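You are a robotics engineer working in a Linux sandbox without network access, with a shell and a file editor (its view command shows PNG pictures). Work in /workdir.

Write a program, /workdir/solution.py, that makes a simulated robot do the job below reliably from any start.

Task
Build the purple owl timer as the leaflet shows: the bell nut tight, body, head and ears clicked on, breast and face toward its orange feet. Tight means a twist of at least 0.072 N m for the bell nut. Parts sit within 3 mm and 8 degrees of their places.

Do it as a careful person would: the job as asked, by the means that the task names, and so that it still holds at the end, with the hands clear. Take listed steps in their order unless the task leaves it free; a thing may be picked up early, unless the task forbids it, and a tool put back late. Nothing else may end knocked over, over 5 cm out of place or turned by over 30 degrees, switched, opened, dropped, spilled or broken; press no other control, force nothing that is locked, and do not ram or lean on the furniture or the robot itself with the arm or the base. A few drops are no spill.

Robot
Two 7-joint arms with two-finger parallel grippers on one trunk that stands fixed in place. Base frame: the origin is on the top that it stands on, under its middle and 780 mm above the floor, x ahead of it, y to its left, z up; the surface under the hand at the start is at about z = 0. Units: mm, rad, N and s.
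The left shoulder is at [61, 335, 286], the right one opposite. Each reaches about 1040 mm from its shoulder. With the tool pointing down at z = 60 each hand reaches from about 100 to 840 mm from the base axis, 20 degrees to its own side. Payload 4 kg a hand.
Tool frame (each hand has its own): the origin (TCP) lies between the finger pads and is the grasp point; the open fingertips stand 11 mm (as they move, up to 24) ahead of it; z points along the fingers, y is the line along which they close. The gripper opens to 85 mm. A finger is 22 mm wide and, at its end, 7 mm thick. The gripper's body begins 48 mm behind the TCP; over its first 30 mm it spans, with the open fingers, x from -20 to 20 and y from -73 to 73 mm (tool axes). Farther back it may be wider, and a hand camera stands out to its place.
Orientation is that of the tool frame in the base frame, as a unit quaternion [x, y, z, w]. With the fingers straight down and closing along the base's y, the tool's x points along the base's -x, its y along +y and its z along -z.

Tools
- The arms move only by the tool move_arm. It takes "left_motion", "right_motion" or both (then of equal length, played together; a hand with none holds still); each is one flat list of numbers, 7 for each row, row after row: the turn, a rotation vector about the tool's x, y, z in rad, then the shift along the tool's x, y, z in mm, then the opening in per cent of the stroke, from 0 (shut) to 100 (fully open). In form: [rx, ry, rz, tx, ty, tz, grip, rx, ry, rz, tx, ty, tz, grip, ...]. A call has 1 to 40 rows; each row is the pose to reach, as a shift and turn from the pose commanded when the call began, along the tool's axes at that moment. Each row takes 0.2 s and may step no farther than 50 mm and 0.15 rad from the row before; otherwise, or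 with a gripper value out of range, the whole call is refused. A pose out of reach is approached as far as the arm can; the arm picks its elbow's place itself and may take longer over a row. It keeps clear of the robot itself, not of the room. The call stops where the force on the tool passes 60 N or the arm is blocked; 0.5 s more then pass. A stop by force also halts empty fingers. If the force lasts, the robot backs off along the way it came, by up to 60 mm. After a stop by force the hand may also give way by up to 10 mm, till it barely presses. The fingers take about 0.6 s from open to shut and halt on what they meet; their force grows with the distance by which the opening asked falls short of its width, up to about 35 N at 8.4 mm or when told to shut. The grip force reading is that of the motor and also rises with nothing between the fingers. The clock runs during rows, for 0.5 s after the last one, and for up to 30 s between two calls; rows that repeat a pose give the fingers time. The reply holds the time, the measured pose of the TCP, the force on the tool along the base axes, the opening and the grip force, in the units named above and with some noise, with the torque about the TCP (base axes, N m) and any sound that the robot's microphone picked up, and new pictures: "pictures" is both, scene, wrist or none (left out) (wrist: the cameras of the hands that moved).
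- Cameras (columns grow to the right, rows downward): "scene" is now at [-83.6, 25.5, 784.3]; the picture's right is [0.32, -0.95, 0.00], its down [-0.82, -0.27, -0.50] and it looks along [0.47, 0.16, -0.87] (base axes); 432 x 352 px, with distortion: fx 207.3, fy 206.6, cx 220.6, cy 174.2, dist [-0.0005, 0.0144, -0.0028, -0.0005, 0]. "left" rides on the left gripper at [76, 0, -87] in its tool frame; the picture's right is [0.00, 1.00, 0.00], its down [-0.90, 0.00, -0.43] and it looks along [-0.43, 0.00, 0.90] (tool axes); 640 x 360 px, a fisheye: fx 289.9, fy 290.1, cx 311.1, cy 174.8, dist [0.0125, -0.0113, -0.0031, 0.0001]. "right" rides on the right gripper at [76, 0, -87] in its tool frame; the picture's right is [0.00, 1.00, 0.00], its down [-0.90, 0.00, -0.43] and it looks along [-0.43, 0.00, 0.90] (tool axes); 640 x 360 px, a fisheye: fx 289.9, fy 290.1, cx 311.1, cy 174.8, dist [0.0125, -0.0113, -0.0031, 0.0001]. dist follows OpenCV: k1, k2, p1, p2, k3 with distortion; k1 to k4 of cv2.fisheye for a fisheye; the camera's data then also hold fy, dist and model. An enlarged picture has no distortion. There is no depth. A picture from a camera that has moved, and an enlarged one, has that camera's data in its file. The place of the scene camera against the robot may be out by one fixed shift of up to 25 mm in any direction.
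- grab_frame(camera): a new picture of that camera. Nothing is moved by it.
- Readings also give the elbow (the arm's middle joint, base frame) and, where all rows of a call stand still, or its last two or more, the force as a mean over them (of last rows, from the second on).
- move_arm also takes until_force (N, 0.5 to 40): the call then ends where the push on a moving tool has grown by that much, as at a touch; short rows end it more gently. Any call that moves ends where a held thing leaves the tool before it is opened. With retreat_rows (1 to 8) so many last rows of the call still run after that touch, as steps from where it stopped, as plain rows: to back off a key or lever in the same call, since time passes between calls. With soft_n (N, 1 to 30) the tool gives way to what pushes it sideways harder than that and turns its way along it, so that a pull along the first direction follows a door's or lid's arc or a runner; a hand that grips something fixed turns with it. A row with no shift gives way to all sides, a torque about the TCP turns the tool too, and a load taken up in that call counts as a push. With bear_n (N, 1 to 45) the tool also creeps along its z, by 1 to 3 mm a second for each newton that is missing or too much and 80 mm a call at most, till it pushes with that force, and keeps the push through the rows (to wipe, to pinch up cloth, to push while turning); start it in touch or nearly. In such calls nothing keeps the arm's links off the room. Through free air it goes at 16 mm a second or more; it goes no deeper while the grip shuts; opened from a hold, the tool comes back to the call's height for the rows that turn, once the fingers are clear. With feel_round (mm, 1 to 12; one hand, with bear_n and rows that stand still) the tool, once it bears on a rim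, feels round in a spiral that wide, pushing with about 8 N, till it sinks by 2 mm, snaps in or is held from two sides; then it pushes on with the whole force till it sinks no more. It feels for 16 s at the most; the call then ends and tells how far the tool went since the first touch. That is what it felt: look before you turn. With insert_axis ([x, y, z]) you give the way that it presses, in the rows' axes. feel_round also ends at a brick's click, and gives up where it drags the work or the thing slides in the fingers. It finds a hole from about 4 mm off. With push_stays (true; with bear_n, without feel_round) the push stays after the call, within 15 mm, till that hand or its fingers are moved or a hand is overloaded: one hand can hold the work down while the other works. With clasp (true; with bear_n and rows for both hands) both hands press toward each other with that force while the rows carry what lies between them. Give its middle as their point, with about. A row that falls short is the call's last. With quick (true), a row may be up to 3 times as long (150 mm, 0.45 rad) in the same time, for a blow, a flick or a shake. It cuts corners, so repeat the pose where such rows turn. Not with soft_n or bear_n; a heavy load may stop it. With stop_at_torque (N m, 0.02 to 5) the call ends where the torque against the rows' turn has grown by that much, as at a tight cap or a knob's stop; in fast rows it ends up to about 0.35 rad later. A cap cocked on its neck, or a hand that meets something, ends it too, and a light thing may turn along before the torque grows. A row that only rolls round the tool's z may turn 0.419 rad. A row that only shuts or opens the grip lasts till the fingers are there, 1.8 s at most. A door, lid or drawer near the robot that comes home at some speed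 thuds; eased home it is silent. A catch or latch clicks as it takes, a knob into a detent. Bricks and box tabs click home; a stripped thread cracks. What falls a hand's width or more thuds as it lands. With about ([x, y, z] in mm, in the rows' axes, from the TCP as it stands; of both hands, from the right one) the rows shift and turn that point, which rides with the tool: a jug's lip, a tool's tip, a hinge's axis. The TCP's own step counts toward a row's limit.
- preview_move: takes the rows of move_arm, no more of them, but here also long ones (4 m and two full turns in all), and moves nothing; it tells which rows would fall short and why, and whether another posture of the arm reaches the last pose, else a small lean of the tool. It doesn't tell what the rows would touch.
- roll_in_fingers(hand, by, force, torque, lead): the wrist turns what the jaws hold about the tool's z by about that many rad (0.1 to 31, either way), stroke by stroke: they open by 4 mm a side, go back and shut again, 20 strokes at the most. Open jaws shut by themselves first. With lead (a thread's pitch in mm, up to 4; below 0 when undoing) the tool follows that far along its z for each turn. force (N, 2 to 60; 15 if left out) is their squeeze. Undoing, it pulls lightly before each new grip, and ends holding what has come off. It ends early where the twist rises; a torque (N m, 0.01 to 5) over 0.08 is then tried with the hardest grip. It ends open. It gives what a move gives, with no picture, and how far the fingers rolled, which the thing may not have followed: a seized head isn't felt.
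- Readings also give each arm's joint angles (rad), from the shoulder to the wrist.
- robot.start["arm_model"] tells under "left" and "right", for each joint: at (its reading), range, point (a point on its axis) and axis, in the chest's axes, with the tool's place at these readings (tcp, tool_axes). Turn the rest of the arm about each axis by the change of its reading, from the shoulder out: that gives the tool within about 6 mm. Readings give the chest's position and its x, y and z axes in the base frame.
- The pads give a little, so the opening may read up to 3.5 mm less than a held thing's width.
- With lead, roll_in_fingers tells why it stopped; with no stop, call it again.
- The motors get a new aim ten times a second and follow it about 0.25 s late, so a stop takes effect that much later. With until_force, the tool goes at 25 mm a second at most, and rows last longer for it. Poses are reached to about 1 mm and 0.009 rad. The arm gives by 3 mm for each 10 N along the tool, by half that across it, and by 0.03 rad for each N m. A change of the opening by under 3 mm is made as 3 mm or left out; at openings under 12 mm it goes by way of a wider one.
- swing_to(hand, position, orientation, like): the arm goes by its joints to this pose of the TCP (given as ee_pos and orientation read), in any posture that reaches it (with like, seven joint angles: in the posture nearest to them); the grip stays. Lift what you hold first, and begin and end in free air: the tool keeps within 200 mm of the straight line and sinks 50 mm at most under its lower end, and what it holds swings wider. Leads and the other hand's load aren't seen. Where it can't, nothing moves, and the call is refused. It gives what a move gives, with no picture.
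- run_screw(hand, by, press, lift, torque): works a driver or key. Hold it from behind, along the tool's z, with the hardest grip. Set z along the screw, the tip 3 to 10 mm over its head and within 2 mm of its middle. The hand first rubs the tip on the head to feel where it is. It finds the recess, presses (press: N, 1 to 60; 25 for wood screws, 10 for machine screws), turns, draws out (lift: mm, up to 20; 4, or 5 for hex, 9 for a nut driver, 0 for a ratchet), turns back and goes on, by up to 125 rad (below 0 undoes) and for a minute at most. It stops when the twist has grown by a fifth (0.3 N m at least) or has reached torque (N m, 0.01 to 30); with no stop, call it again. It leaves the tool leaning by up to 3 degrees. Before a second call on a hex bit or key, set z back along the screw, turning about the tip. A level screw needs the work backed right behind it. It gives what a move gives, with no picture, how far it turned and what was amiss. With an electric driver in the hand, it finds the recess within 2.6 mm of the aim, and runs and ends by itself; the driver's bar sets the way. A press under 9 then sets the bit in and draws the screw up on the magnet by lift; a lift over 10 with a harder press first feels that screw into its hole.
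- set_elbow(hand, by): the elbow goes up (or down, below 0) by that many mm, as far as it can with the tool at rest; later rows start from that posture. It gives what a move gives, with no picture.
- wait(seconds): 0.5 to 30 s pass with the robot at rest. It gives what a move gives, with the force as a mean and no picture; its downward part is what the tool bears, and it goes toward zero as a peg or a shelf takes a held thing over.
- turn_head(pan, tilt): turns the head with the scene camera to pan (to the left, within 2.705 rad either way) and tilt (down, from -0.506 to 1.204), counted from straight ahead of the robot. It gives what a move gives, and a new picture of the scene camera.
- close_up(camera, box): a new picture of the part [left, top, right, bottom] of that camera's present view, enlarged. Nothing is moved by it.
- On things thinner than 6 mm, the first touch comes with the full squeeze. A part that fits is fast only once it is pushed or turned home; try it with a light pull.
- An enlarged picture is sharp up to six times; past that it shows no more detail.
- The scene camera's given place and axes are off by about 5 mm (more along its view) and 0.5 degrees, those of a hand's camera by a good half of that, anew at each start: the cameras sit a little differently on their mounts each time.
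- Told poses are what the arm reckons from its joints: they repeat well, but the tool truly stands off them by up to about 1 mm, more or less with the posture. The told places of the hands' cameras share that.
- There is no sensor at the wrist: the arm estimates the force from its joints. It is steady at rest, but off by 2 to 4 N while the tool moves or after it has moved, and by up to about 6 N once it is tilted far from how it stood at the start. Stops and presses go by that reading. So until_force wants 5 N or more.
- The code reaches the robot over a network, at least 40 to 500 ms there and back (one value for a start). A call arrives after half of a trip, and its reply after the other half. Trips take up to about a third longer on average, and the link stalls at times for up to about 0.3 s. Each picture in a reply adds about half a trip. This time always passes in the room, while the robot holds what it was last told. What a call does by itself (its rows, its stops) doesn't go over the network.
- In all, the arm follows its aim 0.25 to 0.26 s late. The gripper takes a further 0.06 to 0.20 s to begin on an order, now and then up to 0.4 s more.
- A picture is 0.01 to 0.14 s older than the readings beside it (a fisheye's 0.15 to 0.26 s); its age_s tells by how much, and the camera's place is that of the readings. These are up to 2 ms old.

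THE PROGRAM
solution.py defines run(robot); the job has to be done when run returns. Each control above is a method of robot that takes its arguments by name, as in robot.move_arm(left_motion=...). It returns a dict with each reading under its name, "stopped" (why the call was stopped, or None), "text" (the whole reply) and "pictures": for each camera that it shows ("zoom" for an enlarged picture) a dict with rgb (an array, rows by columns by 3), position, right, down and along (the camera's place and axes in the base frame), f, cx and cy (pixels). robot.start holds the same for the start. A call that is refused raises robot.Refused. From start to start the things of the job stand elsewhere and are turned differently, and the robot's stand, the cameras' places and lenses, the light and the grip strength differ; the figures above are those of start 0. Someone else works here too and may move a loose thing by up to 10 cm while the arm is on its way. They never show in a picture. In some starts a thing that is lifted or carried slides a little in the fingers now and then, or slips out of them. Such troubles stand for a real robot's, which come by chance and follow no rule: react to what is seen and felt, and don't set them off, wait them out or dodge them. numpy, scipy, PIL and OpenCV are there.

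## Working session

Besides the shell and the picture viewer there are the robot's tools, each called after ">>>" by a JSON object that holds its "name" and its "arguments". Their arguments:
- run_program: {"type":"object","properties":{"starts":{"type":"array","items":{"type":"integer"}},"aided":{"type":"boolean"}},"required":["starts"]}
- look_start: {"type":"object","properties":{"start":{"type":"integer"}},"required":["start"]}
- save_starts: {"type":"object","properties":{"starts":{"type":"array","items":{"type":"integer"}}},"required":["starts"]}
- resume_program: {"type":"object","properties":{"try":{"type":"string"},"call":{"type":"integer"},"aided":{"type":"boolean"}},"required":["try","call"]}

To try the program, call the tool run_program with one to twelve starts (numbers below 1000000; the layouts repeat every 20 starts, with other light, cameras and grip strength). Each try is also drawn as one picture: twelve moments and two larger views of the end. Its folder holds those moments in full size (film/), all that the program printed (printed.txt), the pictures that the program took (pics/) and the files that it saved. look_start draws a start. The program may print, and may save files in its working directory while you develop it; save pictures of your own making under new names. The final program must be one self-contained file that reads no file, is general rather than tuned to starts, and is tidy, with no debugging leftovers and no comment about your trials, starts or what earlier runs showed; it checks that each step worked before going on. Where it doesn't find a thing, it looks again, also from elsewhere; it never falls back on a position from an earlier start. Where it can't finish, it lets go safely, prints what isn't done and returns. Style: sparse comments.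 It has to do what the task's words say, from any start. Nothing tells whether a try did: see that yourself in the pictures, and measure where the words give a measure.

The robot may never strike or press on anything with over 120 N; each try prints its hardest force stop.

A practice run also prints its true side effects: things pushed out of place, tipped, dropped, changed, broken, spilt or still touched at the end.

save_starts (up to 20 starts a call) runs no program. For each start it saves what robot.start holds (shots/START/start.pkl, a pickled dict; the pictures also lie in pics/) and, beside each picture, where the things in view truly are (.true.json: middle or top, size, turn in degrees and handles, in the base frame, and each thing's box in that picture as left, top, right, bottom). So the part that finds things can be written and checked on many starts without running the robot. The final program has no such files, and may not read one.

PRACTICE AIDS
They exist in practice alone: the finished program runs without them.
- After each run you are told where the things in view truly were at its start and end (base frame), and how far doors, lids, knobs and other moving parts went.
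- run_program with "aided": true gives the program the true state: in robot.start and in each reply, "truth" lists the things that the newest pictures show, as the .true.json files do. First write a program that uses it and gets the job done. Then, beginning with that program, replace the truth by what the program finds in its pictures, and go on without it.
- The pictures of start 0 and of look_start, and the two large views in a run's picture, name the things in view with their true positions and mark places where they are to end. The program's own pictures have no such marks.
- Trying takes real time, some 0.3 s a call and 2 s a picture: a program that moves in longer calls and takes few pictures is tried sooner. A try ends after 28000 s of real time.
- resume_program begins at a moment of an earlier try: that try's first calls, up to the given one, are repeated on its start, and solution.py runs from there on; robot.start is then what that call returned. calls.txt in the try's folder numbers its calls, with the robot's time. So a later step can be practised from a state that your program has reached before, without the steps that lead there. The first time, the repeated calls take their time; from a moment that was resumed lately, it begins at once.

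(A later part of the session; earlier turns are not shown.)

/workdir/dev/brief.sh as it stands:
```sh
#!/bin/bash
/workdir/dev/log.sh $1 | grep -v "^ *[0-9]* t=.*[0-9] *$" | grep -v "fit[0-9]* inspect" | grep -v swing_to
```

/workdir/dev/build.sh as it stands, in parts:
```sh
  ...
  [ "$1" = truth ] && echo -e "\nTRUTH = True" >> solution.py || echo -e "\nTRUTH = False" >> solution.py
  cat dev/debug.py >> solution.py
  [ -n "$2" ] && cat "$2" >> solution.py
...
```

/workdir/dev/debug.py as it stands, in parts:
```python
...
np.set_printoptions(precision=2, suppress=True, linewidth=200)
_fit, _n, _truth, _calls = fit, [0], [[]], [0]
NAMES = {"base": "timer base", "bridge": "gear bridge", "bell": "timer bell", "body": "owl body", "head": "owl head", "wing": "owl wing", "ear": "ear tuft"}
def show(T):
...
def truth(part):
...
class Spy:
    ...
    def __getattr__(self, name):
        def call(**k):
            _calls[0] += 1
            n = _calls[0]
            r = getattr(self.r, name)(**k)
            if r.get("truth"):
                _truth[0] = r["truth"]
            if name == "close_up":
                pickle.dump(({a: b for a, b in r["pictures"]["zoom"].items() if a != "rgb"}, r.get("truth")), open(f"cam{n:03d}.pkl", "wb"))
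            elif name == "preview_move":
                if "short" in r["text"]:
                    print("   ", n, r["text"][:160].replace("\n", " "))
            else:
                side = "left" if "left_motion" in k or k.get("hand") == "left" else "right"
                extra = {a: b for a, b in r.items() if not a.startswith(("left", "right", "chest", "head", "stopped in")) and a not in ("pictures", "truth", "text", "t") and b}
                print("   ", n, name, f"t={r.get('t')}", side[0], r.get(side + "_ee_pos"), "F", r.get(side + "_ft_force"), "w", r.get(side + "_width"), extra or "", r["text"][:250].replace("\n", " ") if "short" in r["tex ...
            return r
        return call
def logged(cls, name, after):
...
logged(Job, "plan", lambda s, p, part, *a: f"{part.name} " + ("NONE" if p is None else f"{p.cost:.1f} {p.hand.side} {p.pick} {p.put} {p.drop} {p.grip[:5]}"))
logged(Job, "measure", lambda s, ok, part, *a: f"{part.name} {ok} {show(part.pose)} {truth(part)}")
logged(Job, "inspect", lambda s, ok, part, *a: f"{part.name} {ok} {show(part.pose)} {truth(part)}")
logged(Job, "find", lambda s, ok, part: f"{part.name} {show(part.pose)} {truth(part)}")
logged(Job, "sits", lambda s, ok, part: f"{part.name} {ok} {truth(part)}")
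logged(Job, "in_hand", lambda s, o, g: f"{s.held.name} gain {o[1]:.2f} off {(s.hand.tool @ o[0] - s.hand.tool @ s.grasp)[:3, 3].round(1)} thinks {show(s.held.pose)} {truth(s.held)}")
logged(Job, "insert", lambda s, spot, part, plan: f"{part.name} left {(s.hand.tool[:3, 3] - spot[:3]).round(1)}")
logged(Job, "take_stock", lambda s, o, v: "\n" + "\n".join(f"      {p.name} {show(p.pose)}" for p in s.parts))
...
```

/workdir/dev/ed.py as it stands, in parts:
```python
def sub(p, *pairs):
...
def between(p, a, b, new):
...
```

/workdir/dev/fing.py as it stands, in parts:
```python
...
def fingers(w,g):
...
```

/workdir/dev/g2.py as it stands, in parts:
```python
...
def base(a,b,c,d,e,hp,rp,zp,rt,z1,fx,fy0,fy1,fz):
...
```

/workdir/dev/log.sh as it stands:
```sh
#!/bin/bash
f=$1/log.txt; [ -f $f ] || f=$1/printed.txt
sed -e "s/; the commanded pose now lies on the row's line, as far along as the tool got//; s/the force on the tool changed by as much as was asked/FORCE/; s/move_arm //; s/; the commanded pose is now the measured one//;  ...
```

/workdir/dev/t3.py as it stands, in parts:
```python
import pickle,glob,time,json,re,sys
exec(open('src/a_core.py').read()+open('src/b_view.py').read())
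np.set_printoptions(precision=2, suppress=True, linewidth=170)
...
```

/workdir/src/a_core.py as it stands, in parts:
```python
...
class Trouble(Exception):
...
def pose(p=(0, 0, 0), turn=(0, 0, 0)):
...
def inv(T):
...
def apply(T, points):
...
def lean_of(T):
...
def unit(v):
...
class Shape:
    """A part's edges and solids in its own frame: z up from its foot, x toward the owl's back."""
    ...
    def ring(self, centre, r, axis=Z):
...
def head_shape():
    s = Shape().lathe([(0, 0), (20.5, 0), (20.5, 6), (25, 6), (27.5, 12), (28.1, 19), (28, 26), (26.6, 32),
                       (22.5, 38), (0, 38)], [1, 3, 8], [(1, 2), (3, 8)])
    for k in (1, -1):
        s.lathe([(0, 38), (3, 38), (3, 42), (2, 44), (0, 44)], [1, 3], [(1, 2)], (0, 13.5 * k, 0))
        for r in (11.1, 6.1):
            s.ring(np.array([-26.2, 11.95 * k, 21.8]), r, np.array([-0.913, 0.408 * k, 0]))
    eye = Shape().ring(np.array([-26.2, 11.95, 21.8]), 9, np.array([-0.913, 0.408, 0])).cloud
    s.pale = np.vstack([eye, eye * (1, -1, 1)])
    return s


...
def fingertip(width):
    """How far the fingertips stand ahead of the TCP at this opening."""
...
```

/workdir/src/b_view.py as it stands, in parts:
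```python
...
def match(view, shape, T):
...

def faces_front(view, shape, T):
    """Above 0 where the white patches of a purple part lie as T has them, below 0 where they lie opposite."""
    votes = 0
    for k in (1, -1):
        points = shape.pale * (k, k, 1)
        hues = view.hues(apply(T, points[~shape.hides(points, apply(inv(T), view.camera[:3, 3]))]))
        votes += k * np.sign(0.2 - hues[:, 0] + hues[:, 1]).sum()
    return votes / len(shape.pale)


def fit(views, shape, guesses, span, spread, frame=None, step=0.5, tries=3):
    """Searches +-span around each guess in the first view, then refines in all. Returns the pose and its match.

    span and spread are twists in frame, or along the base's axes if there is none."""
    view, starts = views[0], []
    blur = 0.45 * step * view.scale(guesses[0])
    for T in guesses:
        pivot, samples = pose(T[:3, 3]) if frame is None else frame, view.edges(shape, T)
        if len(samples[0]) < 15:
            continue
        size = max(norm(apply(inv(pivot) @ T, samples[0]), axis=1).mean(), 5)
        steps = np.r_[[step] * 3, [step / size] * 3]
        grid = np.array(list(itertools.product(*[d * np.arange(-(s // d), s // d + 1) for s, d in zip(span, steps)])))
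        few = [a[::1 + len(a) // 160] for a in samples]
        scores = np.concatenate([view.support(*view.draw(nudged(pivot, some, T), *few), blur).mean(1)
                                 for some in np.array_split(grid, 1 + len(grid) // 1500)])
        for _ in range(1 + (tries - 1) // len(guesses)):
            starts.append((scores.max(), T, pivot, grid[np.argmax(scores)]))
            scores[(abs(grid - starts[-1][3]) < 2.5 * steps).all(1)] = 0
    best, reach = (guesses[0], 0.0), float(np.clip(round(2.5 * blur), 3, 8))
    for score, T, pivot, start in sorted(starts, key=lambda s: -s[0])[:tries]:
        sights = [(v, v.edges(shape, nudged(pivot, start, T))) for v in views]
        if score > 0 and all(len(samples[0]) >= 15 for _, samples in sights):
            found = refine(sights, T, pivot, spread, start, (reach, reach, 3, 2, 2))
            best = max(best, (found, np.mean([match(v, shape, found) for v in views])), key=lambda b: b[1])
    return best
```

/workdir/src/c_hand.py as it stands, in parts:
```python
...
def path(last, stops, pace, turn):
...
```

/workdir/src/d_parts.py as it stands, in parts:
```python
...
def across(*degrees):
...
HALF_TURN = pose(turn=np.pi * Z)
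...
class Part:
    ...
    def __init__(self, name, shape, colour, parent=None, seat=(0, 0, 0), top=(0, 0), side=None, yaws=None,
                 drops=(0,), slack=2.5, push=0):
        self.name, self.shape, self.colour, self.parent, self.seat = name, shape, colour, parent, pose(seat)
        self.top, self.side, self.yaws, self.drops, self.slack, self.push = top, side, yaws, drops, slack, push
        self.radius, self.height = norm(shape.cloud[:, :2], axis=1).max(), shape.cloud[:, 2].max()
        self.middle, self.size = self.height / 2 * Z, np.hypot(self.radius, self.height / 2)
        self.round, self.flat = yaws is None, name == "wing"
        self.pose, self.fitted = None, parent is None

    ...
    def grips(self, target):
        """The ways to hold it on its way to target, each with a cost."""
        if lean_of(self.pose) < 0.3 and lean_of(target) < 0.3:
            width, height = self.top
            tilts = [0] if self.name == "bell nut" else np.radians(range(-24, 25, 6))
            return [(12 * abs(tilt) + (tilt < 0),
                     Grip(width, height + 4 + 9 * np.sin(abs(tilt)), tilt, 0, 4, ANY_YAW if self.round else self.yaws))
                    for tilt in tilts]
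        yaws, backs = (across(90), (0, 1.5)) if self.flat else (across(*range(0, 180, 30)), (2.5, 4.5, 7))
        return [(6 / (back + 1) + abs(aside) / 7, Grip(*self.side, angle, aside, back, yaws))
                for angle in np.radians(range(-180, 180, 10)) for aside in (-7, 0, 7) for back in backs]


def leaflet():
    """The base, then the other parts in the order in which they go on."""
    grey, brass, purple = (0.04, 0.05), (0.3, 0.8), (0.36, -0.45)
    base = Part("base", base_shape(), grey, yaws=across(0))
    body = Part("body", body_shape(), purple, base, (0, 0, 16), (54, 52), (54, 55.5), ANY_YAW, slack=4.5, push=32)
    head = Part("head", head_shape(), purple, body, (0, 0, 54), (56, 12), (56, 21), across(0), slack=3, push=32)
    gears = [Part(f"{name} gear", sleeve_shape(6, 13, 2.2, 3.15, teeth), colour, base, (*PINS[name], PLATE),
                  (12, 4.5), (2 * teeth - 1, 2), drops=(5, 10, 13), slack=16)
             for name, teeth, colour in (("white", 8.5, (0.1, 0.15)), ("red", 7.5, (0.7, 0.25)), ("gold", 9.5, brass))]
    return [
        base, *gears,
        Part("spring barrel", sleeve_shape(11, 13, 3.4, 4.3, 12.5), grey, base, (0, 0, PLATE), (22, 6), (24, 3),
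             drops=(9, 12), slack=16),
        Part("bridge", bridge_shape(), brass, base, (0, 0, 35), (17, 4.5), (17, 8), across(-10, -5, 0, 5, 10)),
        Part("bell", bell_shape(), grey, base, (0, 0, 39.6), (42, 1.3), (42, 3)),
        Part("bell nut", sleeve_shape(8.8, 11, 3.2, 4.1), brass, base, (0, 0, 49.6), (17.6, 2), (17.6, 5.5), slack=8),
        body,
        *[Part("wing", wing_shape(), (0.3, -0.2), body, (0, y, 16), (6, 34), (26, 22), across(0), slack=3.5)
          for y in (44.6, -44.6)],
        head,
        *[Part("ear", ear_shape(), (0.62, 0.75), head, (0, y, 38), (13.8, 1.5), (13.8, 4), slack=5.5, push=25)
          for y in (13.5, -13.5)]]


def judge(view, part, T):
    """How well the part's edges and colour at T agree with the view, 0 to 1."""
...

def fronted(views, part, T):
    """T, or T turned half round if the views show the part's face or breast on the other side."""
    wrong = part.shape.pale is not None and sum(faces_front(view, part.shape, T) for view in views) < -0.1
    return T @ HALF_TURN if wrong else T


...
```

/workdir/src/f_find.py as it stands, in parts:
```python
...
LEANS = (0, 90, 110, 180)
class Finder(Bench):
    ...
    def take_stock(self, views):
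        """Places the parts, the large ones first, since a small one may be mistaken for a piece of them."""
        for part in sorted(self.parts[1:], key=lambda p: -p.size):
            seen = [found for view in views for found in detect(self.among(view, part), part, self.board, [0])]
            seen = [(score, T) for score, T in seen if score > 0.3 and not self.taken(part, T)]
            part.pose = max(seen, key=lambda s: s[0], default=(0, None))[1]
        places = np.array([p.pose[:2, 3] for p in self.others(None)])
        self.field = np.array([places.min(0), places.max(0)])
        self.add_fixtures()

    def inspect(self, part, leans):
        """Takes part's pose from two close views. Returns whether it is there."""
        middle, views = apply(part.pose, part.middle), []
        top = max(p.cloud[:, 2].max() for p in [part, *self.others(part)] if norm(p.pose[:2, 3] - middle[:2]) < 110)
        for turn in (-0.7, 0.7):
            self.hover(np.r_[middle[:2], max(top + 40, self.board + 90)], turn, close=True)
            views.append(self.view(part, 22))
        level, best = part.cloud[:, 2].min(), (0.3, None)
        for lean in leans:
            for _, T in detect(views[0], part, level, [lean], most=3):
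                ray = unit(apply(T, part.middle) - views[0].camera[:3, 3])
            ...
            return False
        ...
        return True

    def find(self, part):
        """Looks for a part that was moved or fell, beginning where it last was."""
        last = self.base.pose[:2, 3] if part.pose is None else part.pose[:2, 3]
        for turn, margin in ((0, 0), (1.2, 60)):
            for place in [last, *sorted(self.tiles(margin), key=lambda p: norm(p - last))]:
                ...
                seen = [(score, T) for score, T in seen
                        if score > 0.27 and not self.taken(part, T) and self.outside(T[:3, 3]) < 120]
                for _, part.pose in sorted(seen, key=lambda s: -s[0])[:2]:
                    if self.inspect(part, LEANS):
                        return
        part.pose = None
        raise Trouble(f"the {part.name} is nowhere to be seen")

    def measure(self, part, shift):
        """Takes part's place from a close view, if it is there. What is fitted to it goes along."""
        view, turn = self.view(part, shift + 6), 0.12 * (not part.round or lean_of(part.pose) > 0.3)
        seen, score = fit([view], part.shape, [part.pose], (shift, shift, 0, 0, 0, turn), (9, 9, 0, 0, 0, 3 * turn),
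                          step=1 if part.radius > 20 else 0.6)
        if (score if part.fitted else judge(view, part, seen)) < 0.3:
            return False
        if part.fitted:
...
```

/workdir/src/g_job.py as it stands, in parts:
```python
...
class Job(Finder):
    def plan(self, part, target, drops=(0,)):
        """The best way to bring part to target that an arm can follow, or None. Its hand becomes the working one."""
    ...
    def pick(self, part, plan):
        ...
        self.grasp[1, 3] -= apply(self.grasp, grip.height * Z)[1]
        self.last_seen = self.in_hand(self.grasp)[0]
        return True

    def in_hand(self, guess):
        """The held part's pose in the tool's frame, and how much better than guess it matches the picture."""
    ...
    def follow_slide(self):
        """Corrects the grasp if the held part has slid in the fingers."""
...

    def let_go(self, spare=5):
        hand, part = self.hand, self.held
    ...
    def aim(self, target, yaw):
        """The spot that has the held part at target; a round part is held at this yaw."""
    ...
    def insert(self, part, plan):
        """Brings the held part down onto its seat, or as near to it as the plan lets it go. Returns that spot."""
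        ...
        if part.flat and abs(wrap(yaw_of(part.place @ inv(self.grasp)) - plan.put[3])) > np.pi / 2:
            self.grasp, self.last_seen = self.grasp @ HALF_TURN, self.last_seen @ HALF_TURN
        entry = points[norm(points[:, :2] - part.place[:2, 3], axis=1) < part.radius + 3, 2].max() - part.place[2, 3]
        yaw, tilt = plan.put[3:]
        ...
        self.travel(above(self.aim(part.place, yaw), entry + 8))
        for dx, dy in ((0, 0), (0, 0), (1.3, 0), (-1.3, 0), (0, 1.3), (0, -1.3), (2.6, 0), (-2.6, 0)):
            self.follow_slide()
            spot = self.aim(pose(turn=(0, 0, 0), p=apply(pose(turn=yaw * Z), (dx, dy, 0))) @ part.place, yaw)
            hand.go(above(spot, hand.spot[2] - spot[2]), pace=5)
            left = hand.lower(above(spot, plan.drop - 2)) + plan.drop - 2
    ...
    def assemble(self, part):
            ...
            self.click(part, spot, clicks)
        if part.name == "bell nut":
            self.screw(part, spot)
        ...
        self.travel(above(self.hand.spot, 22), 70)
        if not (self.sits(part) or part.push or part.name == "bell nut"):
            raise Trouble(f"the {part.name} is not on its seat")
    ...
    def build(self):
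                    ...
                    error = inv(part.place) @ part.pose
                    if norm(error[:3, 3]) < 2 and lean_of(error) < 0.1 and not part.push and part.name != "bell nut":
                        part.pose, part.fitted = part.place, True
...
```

View /tmp/m.png

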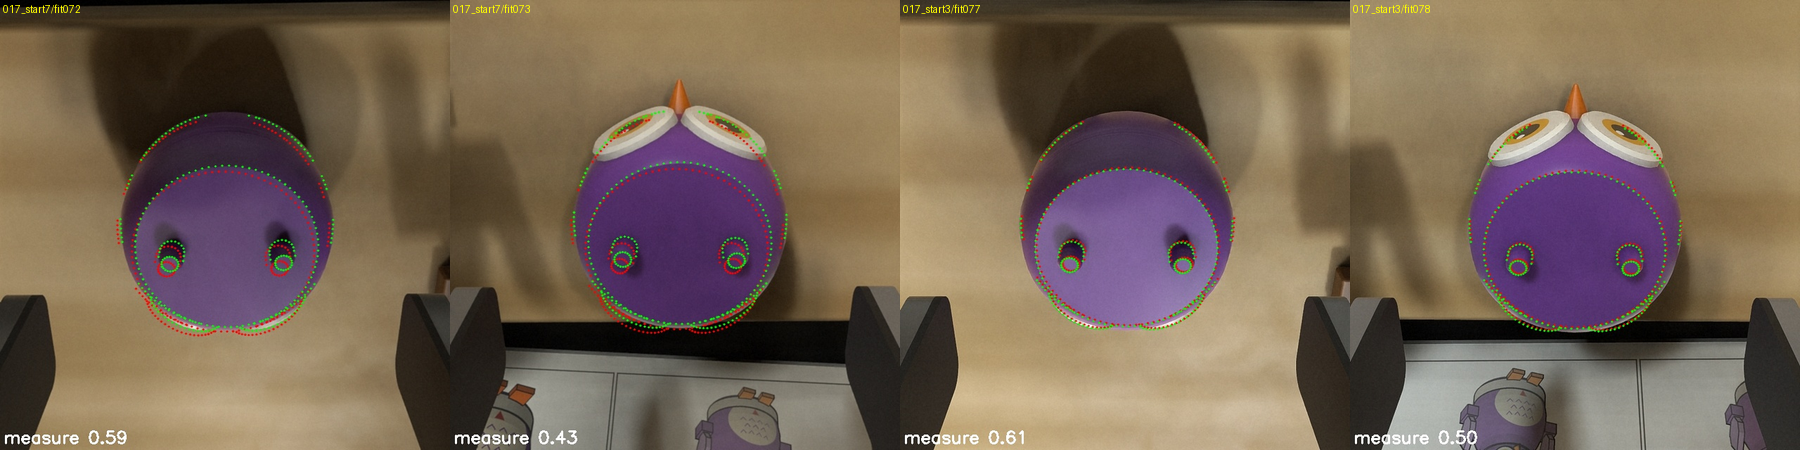

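```bash
cd /workdir; cat > dev/slides.py <<'E'
import re,sys,glob,os
for d in sys.argv[1:]:
    f=d+'/log.txt' if os.path.exists(d+'/log.txt') else d+'/printed.txt'
    first={}
    for l in open(f):
        if ' plan ' in l: first={}
        m=re.match(r'\[(\d+)\] in_hand (.*) gain (\S+) off \[(.*?)\] thinks \[(.*?)\] yaw (\S+) lean (\S+) TRUE c \[(.*?)\] foot (\S+) yaw (\S+) tilt (\S+)',l)
        if not m: continue
        n,name,gain,off,p,yaw,lean,c,foot,tyaw,tilt=m.groups()
        p=[float(x) for x in p.split()]; c=[float(x) for x in c.split(',')]
        e=(c[0]-p[0],c[1]-p[1],float(foot)-p[2])
        if name not in first: first[name]=e; continue
        de=[a-b for a,b in zip(e,first[name])]
        if max(map(abs,de))>1.7 or float(tilt)>2 or float(gain)>0.08:
            print(d[5:],n,name,'gain',gain,'off',off,'| true change',[round(x,1) for x in de],'tilt',tilt,'yaw',yaw,tyaw)
E
python dev/slides.py runs/017_*; dev/brief.sh runs/017_start6 | grep -B6 -A12 "slipped" | cut -c1-170; dev/brief.sh runs/017_start3 | grep -B2 "measure bell nut False"
```

```text
017_start3 112 spring barrel gain 0.12 off  0.4 -0.   0.6 | true change [-0.3, -0.4, -0.6] tilt 0 yaw -0.5 0
017_start3 233 wing gain 0.14 off  0.1  0.2 -1.2 | true change [-0.5, 0.6, -0.4] tilt 1 yaw 1.1 181
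017_start3 253 wing gain 0.18 off -1.6 -0.2 -1.9 | true change [-0.4, -0.3, -0.1] tilt 0 yaw 0.3 180
017_start4 112 spring barrel gain 0.09 off  1.3 -0.2  1.1 | true change [-0.4, -0.9, 0.3] tilt 1 yaw -0.6 0
017_start4 170 bell nut gain 0.03 off -0.1  0.1 -1.5 | true change [-1.9, -0.3, 0.2] tilt 0 yaw 0.1 0
017_start4 217 wing gain 0.12 off -4.4 -0.  -8.9 | true change [-1.5, -0.4, -0.5] tilt 0 yaw 1.7 182
017_start4 237 wing gain 0.22 off -1.5  0.1 -3.7 | true change [-0.9, -0.6, -0.8] tilt 1 yaw 1.4 181
017_start5 58 white gear gain 0.11 off  0.5 -0.5 -1.9 | true change [-0.4, 0.0, -0.3] tilt 0 yaw 120.4 121
017_start6 260 wing gain 0.17 off -21.4   0.1 -15.3 | true change [0.1, 0.4, 0.0] tilt 1 yaw 0.8 1
017_start6 280 wing gain 0.18 off -2.3  0.  -5.1 | true change [-1.1, -0.2, -2.0] tilt 0 yaw 0.6 180
017_start7 216 wing gain 0.16 off -0.9 -0.3 -1.8 | true change [-0.1, 0.6, -0.1] tilt 1 yaw 1.4 1
[120] plan bridge 3.2 right [205.85 -71.94  65.02  -3.23   0.  ] [346.22  63.34 100.02  -3.24   0.  ] 0 (17, (8.5), (0.0), 0, 4) (0.3s)
      fit028 measure 0.66 [205.8 -71.7  36.2] yaw 0.5 lean 0.0 moved [-0.   0.2  0. ]
[122] measure bridge True [205.8 -71.7  36.2] yaw 0.5 lean 0.0 TRUE c [216.0, -73.0, 42.0] foot 36.0 yaw 0 tilt 0 (0.4s)
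      fit029 in_hand 0.56 [204.6 -71.7  35.2] yaw 0.5 lean 1.1 moved [-1.4  0.1 -0.9]
[126] in_hand bridge gain 0.00 off [-1.4  0.1 -0.9] thinks [205.8 -72.4  36.2] yaw 0.5 lean 0.0 TRUE c [215.0, -74.0, 42.0] foot 36.0 yaw 0 tilt 0 (0.4s)
    127 t=247.2 r [250.5, -11.6, 76.0] F [1.7, 0.0, -0.6] w 0.0 {'stopped': 'stopped in row 6 (right hand): the held thing left the tool'} 
it slipped out of the fingers; trying again
[141] inspect bridge True [225.  -42.4  36.2] yaw -0.5 lean 0.0 TRUE c [235.0, -45.0, 42.0] foot 36.0 yaw -1 tilt 0 (7.0s)
[141] find bridge [225.  -42.4  36.2] yaw -0.5 lean 0.0 TRUE c [235.0, -45.0, 42.0] foot 36.0 yaw -1 tilt 0 (15.0s)
[142] plan bridge 3.6 right [225.   -42.43  65.02  -3.24   0.  ] [346.22  63.34 100.02  -3.24   0.  ] 0 (17, (8.5), (0.0), 0, 4) (0.4s)
      fit034 measure 0.67 [225.  -42.   36.2] yaw -1.1 lean 0.0 moved [-0.   0.5  0. ]
[144] measure bridge True [225.  -42.   36.2] yaw -1.1 lean 0.0 TRUE c [235.0, -45.0, 42.0] foot 36.0 yaw -1 tilt 0 (0.4s)
      fit035 in_hand 0.54 [224.6 -41.2  35.1] yaw -1.0 lean 0.1 moved [-0.8  0.1 -0.9]
[148] in_hand bridge gain -0.00 off [-0.8  0.1 -0.9] thinks [225.  -41.7  36.2] yaw -1.1 lean 0.0 TRUE c [235.0, -43.0, 42.0] foot 36.0 yaw -2 tilt 0 (0.5s)
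      fit036 measure 0.69 [346.2  63.5  36.2] yaw -0.8 lean 0.0 moved [-0.1  0.1  0. ]
[150] measure base True [346.2  63.5  36.2] yaw -0.8 lean 0.0 TRUE c [339.0, 62.0, 66.0] foot 36.0 yaw -1 tilt 0 (0.5s)
      fit037 in_hand 0.64 [345.6  63.9 103.3] yaw -0.6 lean 0.9 moved [ 0.3 -0.1  0.7]
[152] in_hand bridge gain 0.01 off [-0.5  0.  -0.2] thinks [345.7  63.3 103.7] yaw -0.7 lean 0.3 TRUE c [356.0, 62.0, 110.0] foot 103.0 yaw -1 tilt 0 (0.7s)
[154] insert bridge left [-0.5  0.1 -0.1] (1.3s)
--
[160] plan bell 2.6 right [275.64 247.4   59.8   -3.25   0.  ] [346.26  63.46  99.4   -3.27   0.  ] 0 (42, (5.3), (0.0), 0, 4) (2.4s)
      fit040 measure 0.64 [275.7 248.3  36.2] yaw -0.0 lean 0.0 moved [0.1 0.9 0. ]
[162] measure bell True [275.7 248.3  36.2] yaw -0.0 lean 0.0 TRUE c [275.0, 247.0, 41.0] foot 36.0 yaw 0 tilt 0 (0.3s)
      fit041 in_hand 0.54 [275.9 248.8  36.2] yaw 0.1 lean 0.6 moved [-0.5 -0.   0. ]
[166] in_hand bell gain 0.01 off [-0.5 -0.   0. ] thinks [275.7 248.3  36.2] yaw -0.0 lean 0.0 TRUE c [275.0, 247.0, 41.0] foot 36.0 yaw 0 tilt 0 (0.3s)
    167 t=320.4 r [289.5, 180.0, 69.9] F [1.2, 1.0, -2.0] w 0.0 {'stopped': 'stopped in row 5 (right hand): the held thing left the tool'} 
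it slipped out of the fingers; trying again
[181] inspect bell True [284.3 187.5  36.2] yaw 0.0 lean 0.0 TRUE c [284.0, 186.0, 41.0] foot 36.0 yaw 1 tilt 0 (5.4s)
[181] find bell [284.3 187.5  36.2] yaw 0.0 lean 0.0 TRUE c [284.0, 186.0, 41.0] foot 36.0 yaw 1 tilt 0 (11.0s)
[182] plan bell 3.0 right [284.28 187.45  59.8   -3.25   0.  ] [346.26  63.46  99.4   -3.27   0.  ] 0 (42, (5.3), (0.0), 0, 4) (4.2s)
      fit046 measure 0.64 [284.9 187.6  36.2] yaw 0.0 lean 0.0 moved [0.6 0.1 0. ]
[184] measure bell True [284.9 187.6  36.2] yaw 0.0 lean 0.0 TRUE c [284.0, 186.0, 41.0] foot 36.0 yaw 1 tilt 0 (0.3s)
      fit047 in_hand 0.57 [284.9 188.1  36.1] yaw 0.0 lean 0.6 moved [-0.5 -0.  -0.1]
[188] in_hand bell gain 0.02 off [-0.5 -0.  -0.1] thinks [284.8 187.5  36.2] yaw 0.0 lean 0.0 TRUE c [284.0, 187.0, 41.0] foot 36.0 yaw 2 tilt 0 (0.4s)
      fit048 measure 0.68 [346.2  63.5  36.2] yaw -1.0 lean 0.0 moved [-0.1  0.1  0. ]
[190] measure base True [346.2  63.5  36.2] yaw -1.0 lean 0.0 TRUE c [339.0, 62.0, 66.0] foot 36.0 yaw -1 tilt 0 (0.5s)
      fit049 in_hand 0.58 [345.9  64.  103.2] yaw -1.4 lean 0.5 moved [-0.6  0.1 -0.6]
[192] in_hand bell gain -0.01 off [-1.1  0.2 -0.8] thinks [346.3  63.  104.1] yaw -1.5 lean 0.1 TRUE c [345.0, 62.0, 109.0] foot 104.0 yaw 0 tilt 0 (0.5s)
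[194] insert bell left [0.1 0.2 0.4] (1.1s)
[159] plan bell nut 5.9 left [324.24 324.3   62.38  -3.14   0.  ] [394.39  62.82 111.98  -3.14   0.  ] 0 (17.6, (6.0), 0, 0, 4) (0.3s)
      fit040 measure 0.47 [324.9 326.6  36.1] yaw -0.0 lean 0.0 moved [0.6 2.3 0. ]
[161] measure bell nut False [324.2 324.3  36.1] yaw -0.0 lean 0.0 TRUE c [325.0, 327.0, 42.0] foot 36.0 yaw 0 tilt 0 (0.3s)
```

```bash
cd /workdir; python - <<'E'
import sys; sys.path.insert(0,'/workdir/dev')
from ed import *
sub('src/a_core.py',('''    eye = Shape().ring(np.array([-26.2, 11.95, 21.8]), 9, np.array([-0.913, 0.408, 0])).cloud
    s.pale = np.vstack([eye, eye * (1, -1, 1)])
''','''    s.pale = np.array([(-r * np.cos(a), k * r * np.sin(a), z) for r, z in ((28.5, 16), (28.5, 23), (28, 27), (27.5, 30))
                       for a in np.linspace(0.25, 0.6, 4) for k in (1, -1)])
'''))
between('src/b_view.py','def faces_front','def fit(','''def faces_front(view, shape, T):
    """Above 0 where the pale patches of a purple part lie as T has them, below 0 where they lie opposite."""
    votes, eye = 0, apply(inv(T), view.camera[:3, 3])
    for k in (1, -1):
        points = shape.pale * (k, k, 1)
        facing = ((unit(points * (1, 1, 0)) + 0.15 * Z) * unit(eye - points)).sum(1) > 0.35
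        hues = view.hues(apply(T, points[facing]))
        votes += k * np.sign(0.2 - hues[:, 0] + hues[:, 1]).sum()
    return votes / len(shape.pale)


''')
sub('src/d_parts.py',('''        self.round, self.flat = yaws is None, name == "wing"
''','''        self.round, self.flat, self.threaded = yaws is None, name == "wing", name == "bell nut"
'''),('''tilts = [0] if self.name == "bell nut" else''','''tilts = [0] if self.threaded and np.allclose(target, self.place) else'''),
('''across(-10, -5, 0, 5, 10)),''','''across(-10, -5, 0, 5, 10),
             slack=4.5),'''),
('''(42, 1.3), (42, 3)),''','''(42, 1.3), (42, 3), slack=7),'''),
('''across(0), slack=3.5)''','''across(0), slack=6)'''),
('''slack=5.5, push=25''','''slack=6, push=25'''),
('''slack=2.5, push=0''','''slack=0, push=0'''),
('''def fronted(views, part, T):
    """T, or T turned half round if the views show the part's face or breast on the other side."""
''','''def fronted(views, part, T):
    """T, or T turned half round if the views show the part's face or breast on the other side."""
    if part.threaded and lean_of(T) > 2.8:
        return T @ pose(2 * part.middle, np.pi * X)
'''))
sub('src/f_find.py',('''        view, turn = self.view(part, shift + 6), 0.12 * (not part.round or lean_of(part.pose) > 0.3)
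        seen, score = fit([view], part.shape, [part.pose], (shift, shift, 0, 0, 0, turn), (9, 9, 0, 0, 0, 3 * turn),
                          step=1 if part.radius > 20 else 0.6)
        if (score if part.fitted else judge(view, part, seen)) < 0.3:''','''        view, turn = self.view(part, shift + 6), 0.12 * (not part.round or lean_of(part.pose) > 0.3)
        span, spread = (0, 0.01) if part.fitted else (turn, 3 * turn)
        seen, score = fit([view], part.shape, [part.pose], (shift, shift, 0, 0, 0, span), (9, 9, 0, 0, 0, spread),
                          step=1 if part.radius > 20 else 0.6)
        if score < 0.3:'''),
('''        last = self.base.pose[:2, 3] if part.pose is None else part.pose[:2, 3]
''','''        if part.pose is not None and self.inspect(part, LEANS):
            return
        last = self.base.pose[:2, 3] if part.pose is None else part.pose[:2, 3]
'''),
('''                    if self.inspect(part, LEANS):
                        return
        part.pose = None
''','''                    if self.inspect(part, LEANS):
                        return
            part.pose = part.place
            if self.inspect(part, LEANS, 45):
                return
        part.pose = None
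'''),
('def inspect(self, part, leans):','def inspect(self, part, leans, margin=25):'),('views.append(self.view(part, 22))','views.append(self.view(part, margin))'),
('score > 0.27 and','score > 0.3 and'))
sub('src/g_job.py',('''        self.last_seen = self.in_hand(self.grasp)[0]
''',''),
('''            self.grasp, self.last_seen = self.grasp @ HALF_TURN, self.last_seen @ HALF_TURN
''','''            self.grasp = self.grasp @ HALF_TURN
'''),
('''        for dx, dy in ((0, 0), (0, 0), (1.3, 0), (-1.3, 0), (0, 1.3), (0, -1.3), (2.6, 0), (-2.6, 0)):
            self.follow_slide()
            spot = self.aim(pose(turn=(0, 0, 0), p=apply(pose(turn=yaw * Z), (dx, dy, 0))) @ part.place, yaw)
''','''        if abs(plan.grip.angle) > 0.45:
            self.check_grasp()
        for dx, dy in ((0, 0), (1.3, 0), (-1.3, 0), (0, 1.3), (0, -1.3), (2.6, 0), (-2.6, 0)):
            spot = self.aim(pose(apply(pose(turn=yaw * Z), (dx, dy, 0))) @ part.place, yaw)
'''),
('''        if part.name == "bell nut":''','''        if part.threaded:'''),
('''part.push or part.name == "bell nut"):''','''part.push or part.threaded):'''),
('''not part.push and part.name != "bell nut":''','''not part.push and not part.threaded:'''))
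between('src/g_job.py','    def in_hand(','    def let_go(','''    def check_grasp(self):
        """Takes from a picture how the held part lies between the fingers."""
        part = self.held
        part.pose = self.hand.tool @ self.grasp
        view = self.view(part, 8)
        seen, score = fit([view], part.shape, [view.tool @ self.grasp], (4, 0, 4, 0, 0.2, 0), (3, 0.4, 3, 0, 0.15, 0),
                          frame=view.tool @ pose(fingertip(view.width) * Z), step=0.6)
        if score > 0.4:
            self.grasp = inv(view.tool) @ seen

''')
sub('dev/debug.py',('''logged(Job, "in_hand", lambda s, o, g: f"{s.held.name} gain {o[1]:.2f} off {(s.hand.tool @ o[0] - s.hand.tool @ s.grasp)[:3, 3].round(1)} thinks {show(s.held.pose)} {truth(s.held)}")
''','''def held_note(s):
    s.held.pose = s.hand.tool @ s.grasp
    if s.robot.start.get("truth"):
        s.robot.close_up(camera=s.hand.side, box=[250, 180, 370, 300])
    return f"\\n[{_calls[0]}] in_hand {s.held.name} gain 0 off [] thinks {show(s.held.pose)} {truth(s.held)}"


logged(Job, "check_grasp", lambda s, o: held_note(s))
logged(Job, "pick", lambda s, o, *a: held_note(s) if o else "")
'''),
('''{ok} {show(part.pose)} {truth(part)}")
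logged(Job, "inspect"''','''{ok} {show(part.pose)} {truth(part)}" + (held_note(s) if s.held else ""))
logged(Job, "inspect"'''),
('''_fit, _n,''','''_log, _print = open("log.txt", "w", buffering=1), print


def print(*a):
    _print(*a, file=_log)
    if sys._getframe(1).f_code.co_name in ("build", "run") or str(a[0]).startswith("!"):
        _print(*a)


_fit, _n,'''),
(''', r["text"][:250].replace("\\n", " ") if "short" in r["text"] else "")''',''', r["text"][r["text"].find("short") - 80:][:200].replace("\\n", " ") if "short" in r["text"].replace("shortly", "") else "")'''))
E
cat > dev/survey_only.py <<'E'


def _stock(self, views):
    pickle.dump(([(dict(rgb=w.rgb, f=w.f, cx=w.centre[0], cy=w.centre[1]), w.camera, w.tool, w.width, w.point, w.radius) for w in views],
                 self.robot.start["truth"], self.base.pose), open("survey.pkl", "wb"))
    raise Trouble("survey saved")


Job.take_stock = _stock
E
dev/build.sh debug dev/survey_only.py && echo ok
```

```text
ok
```

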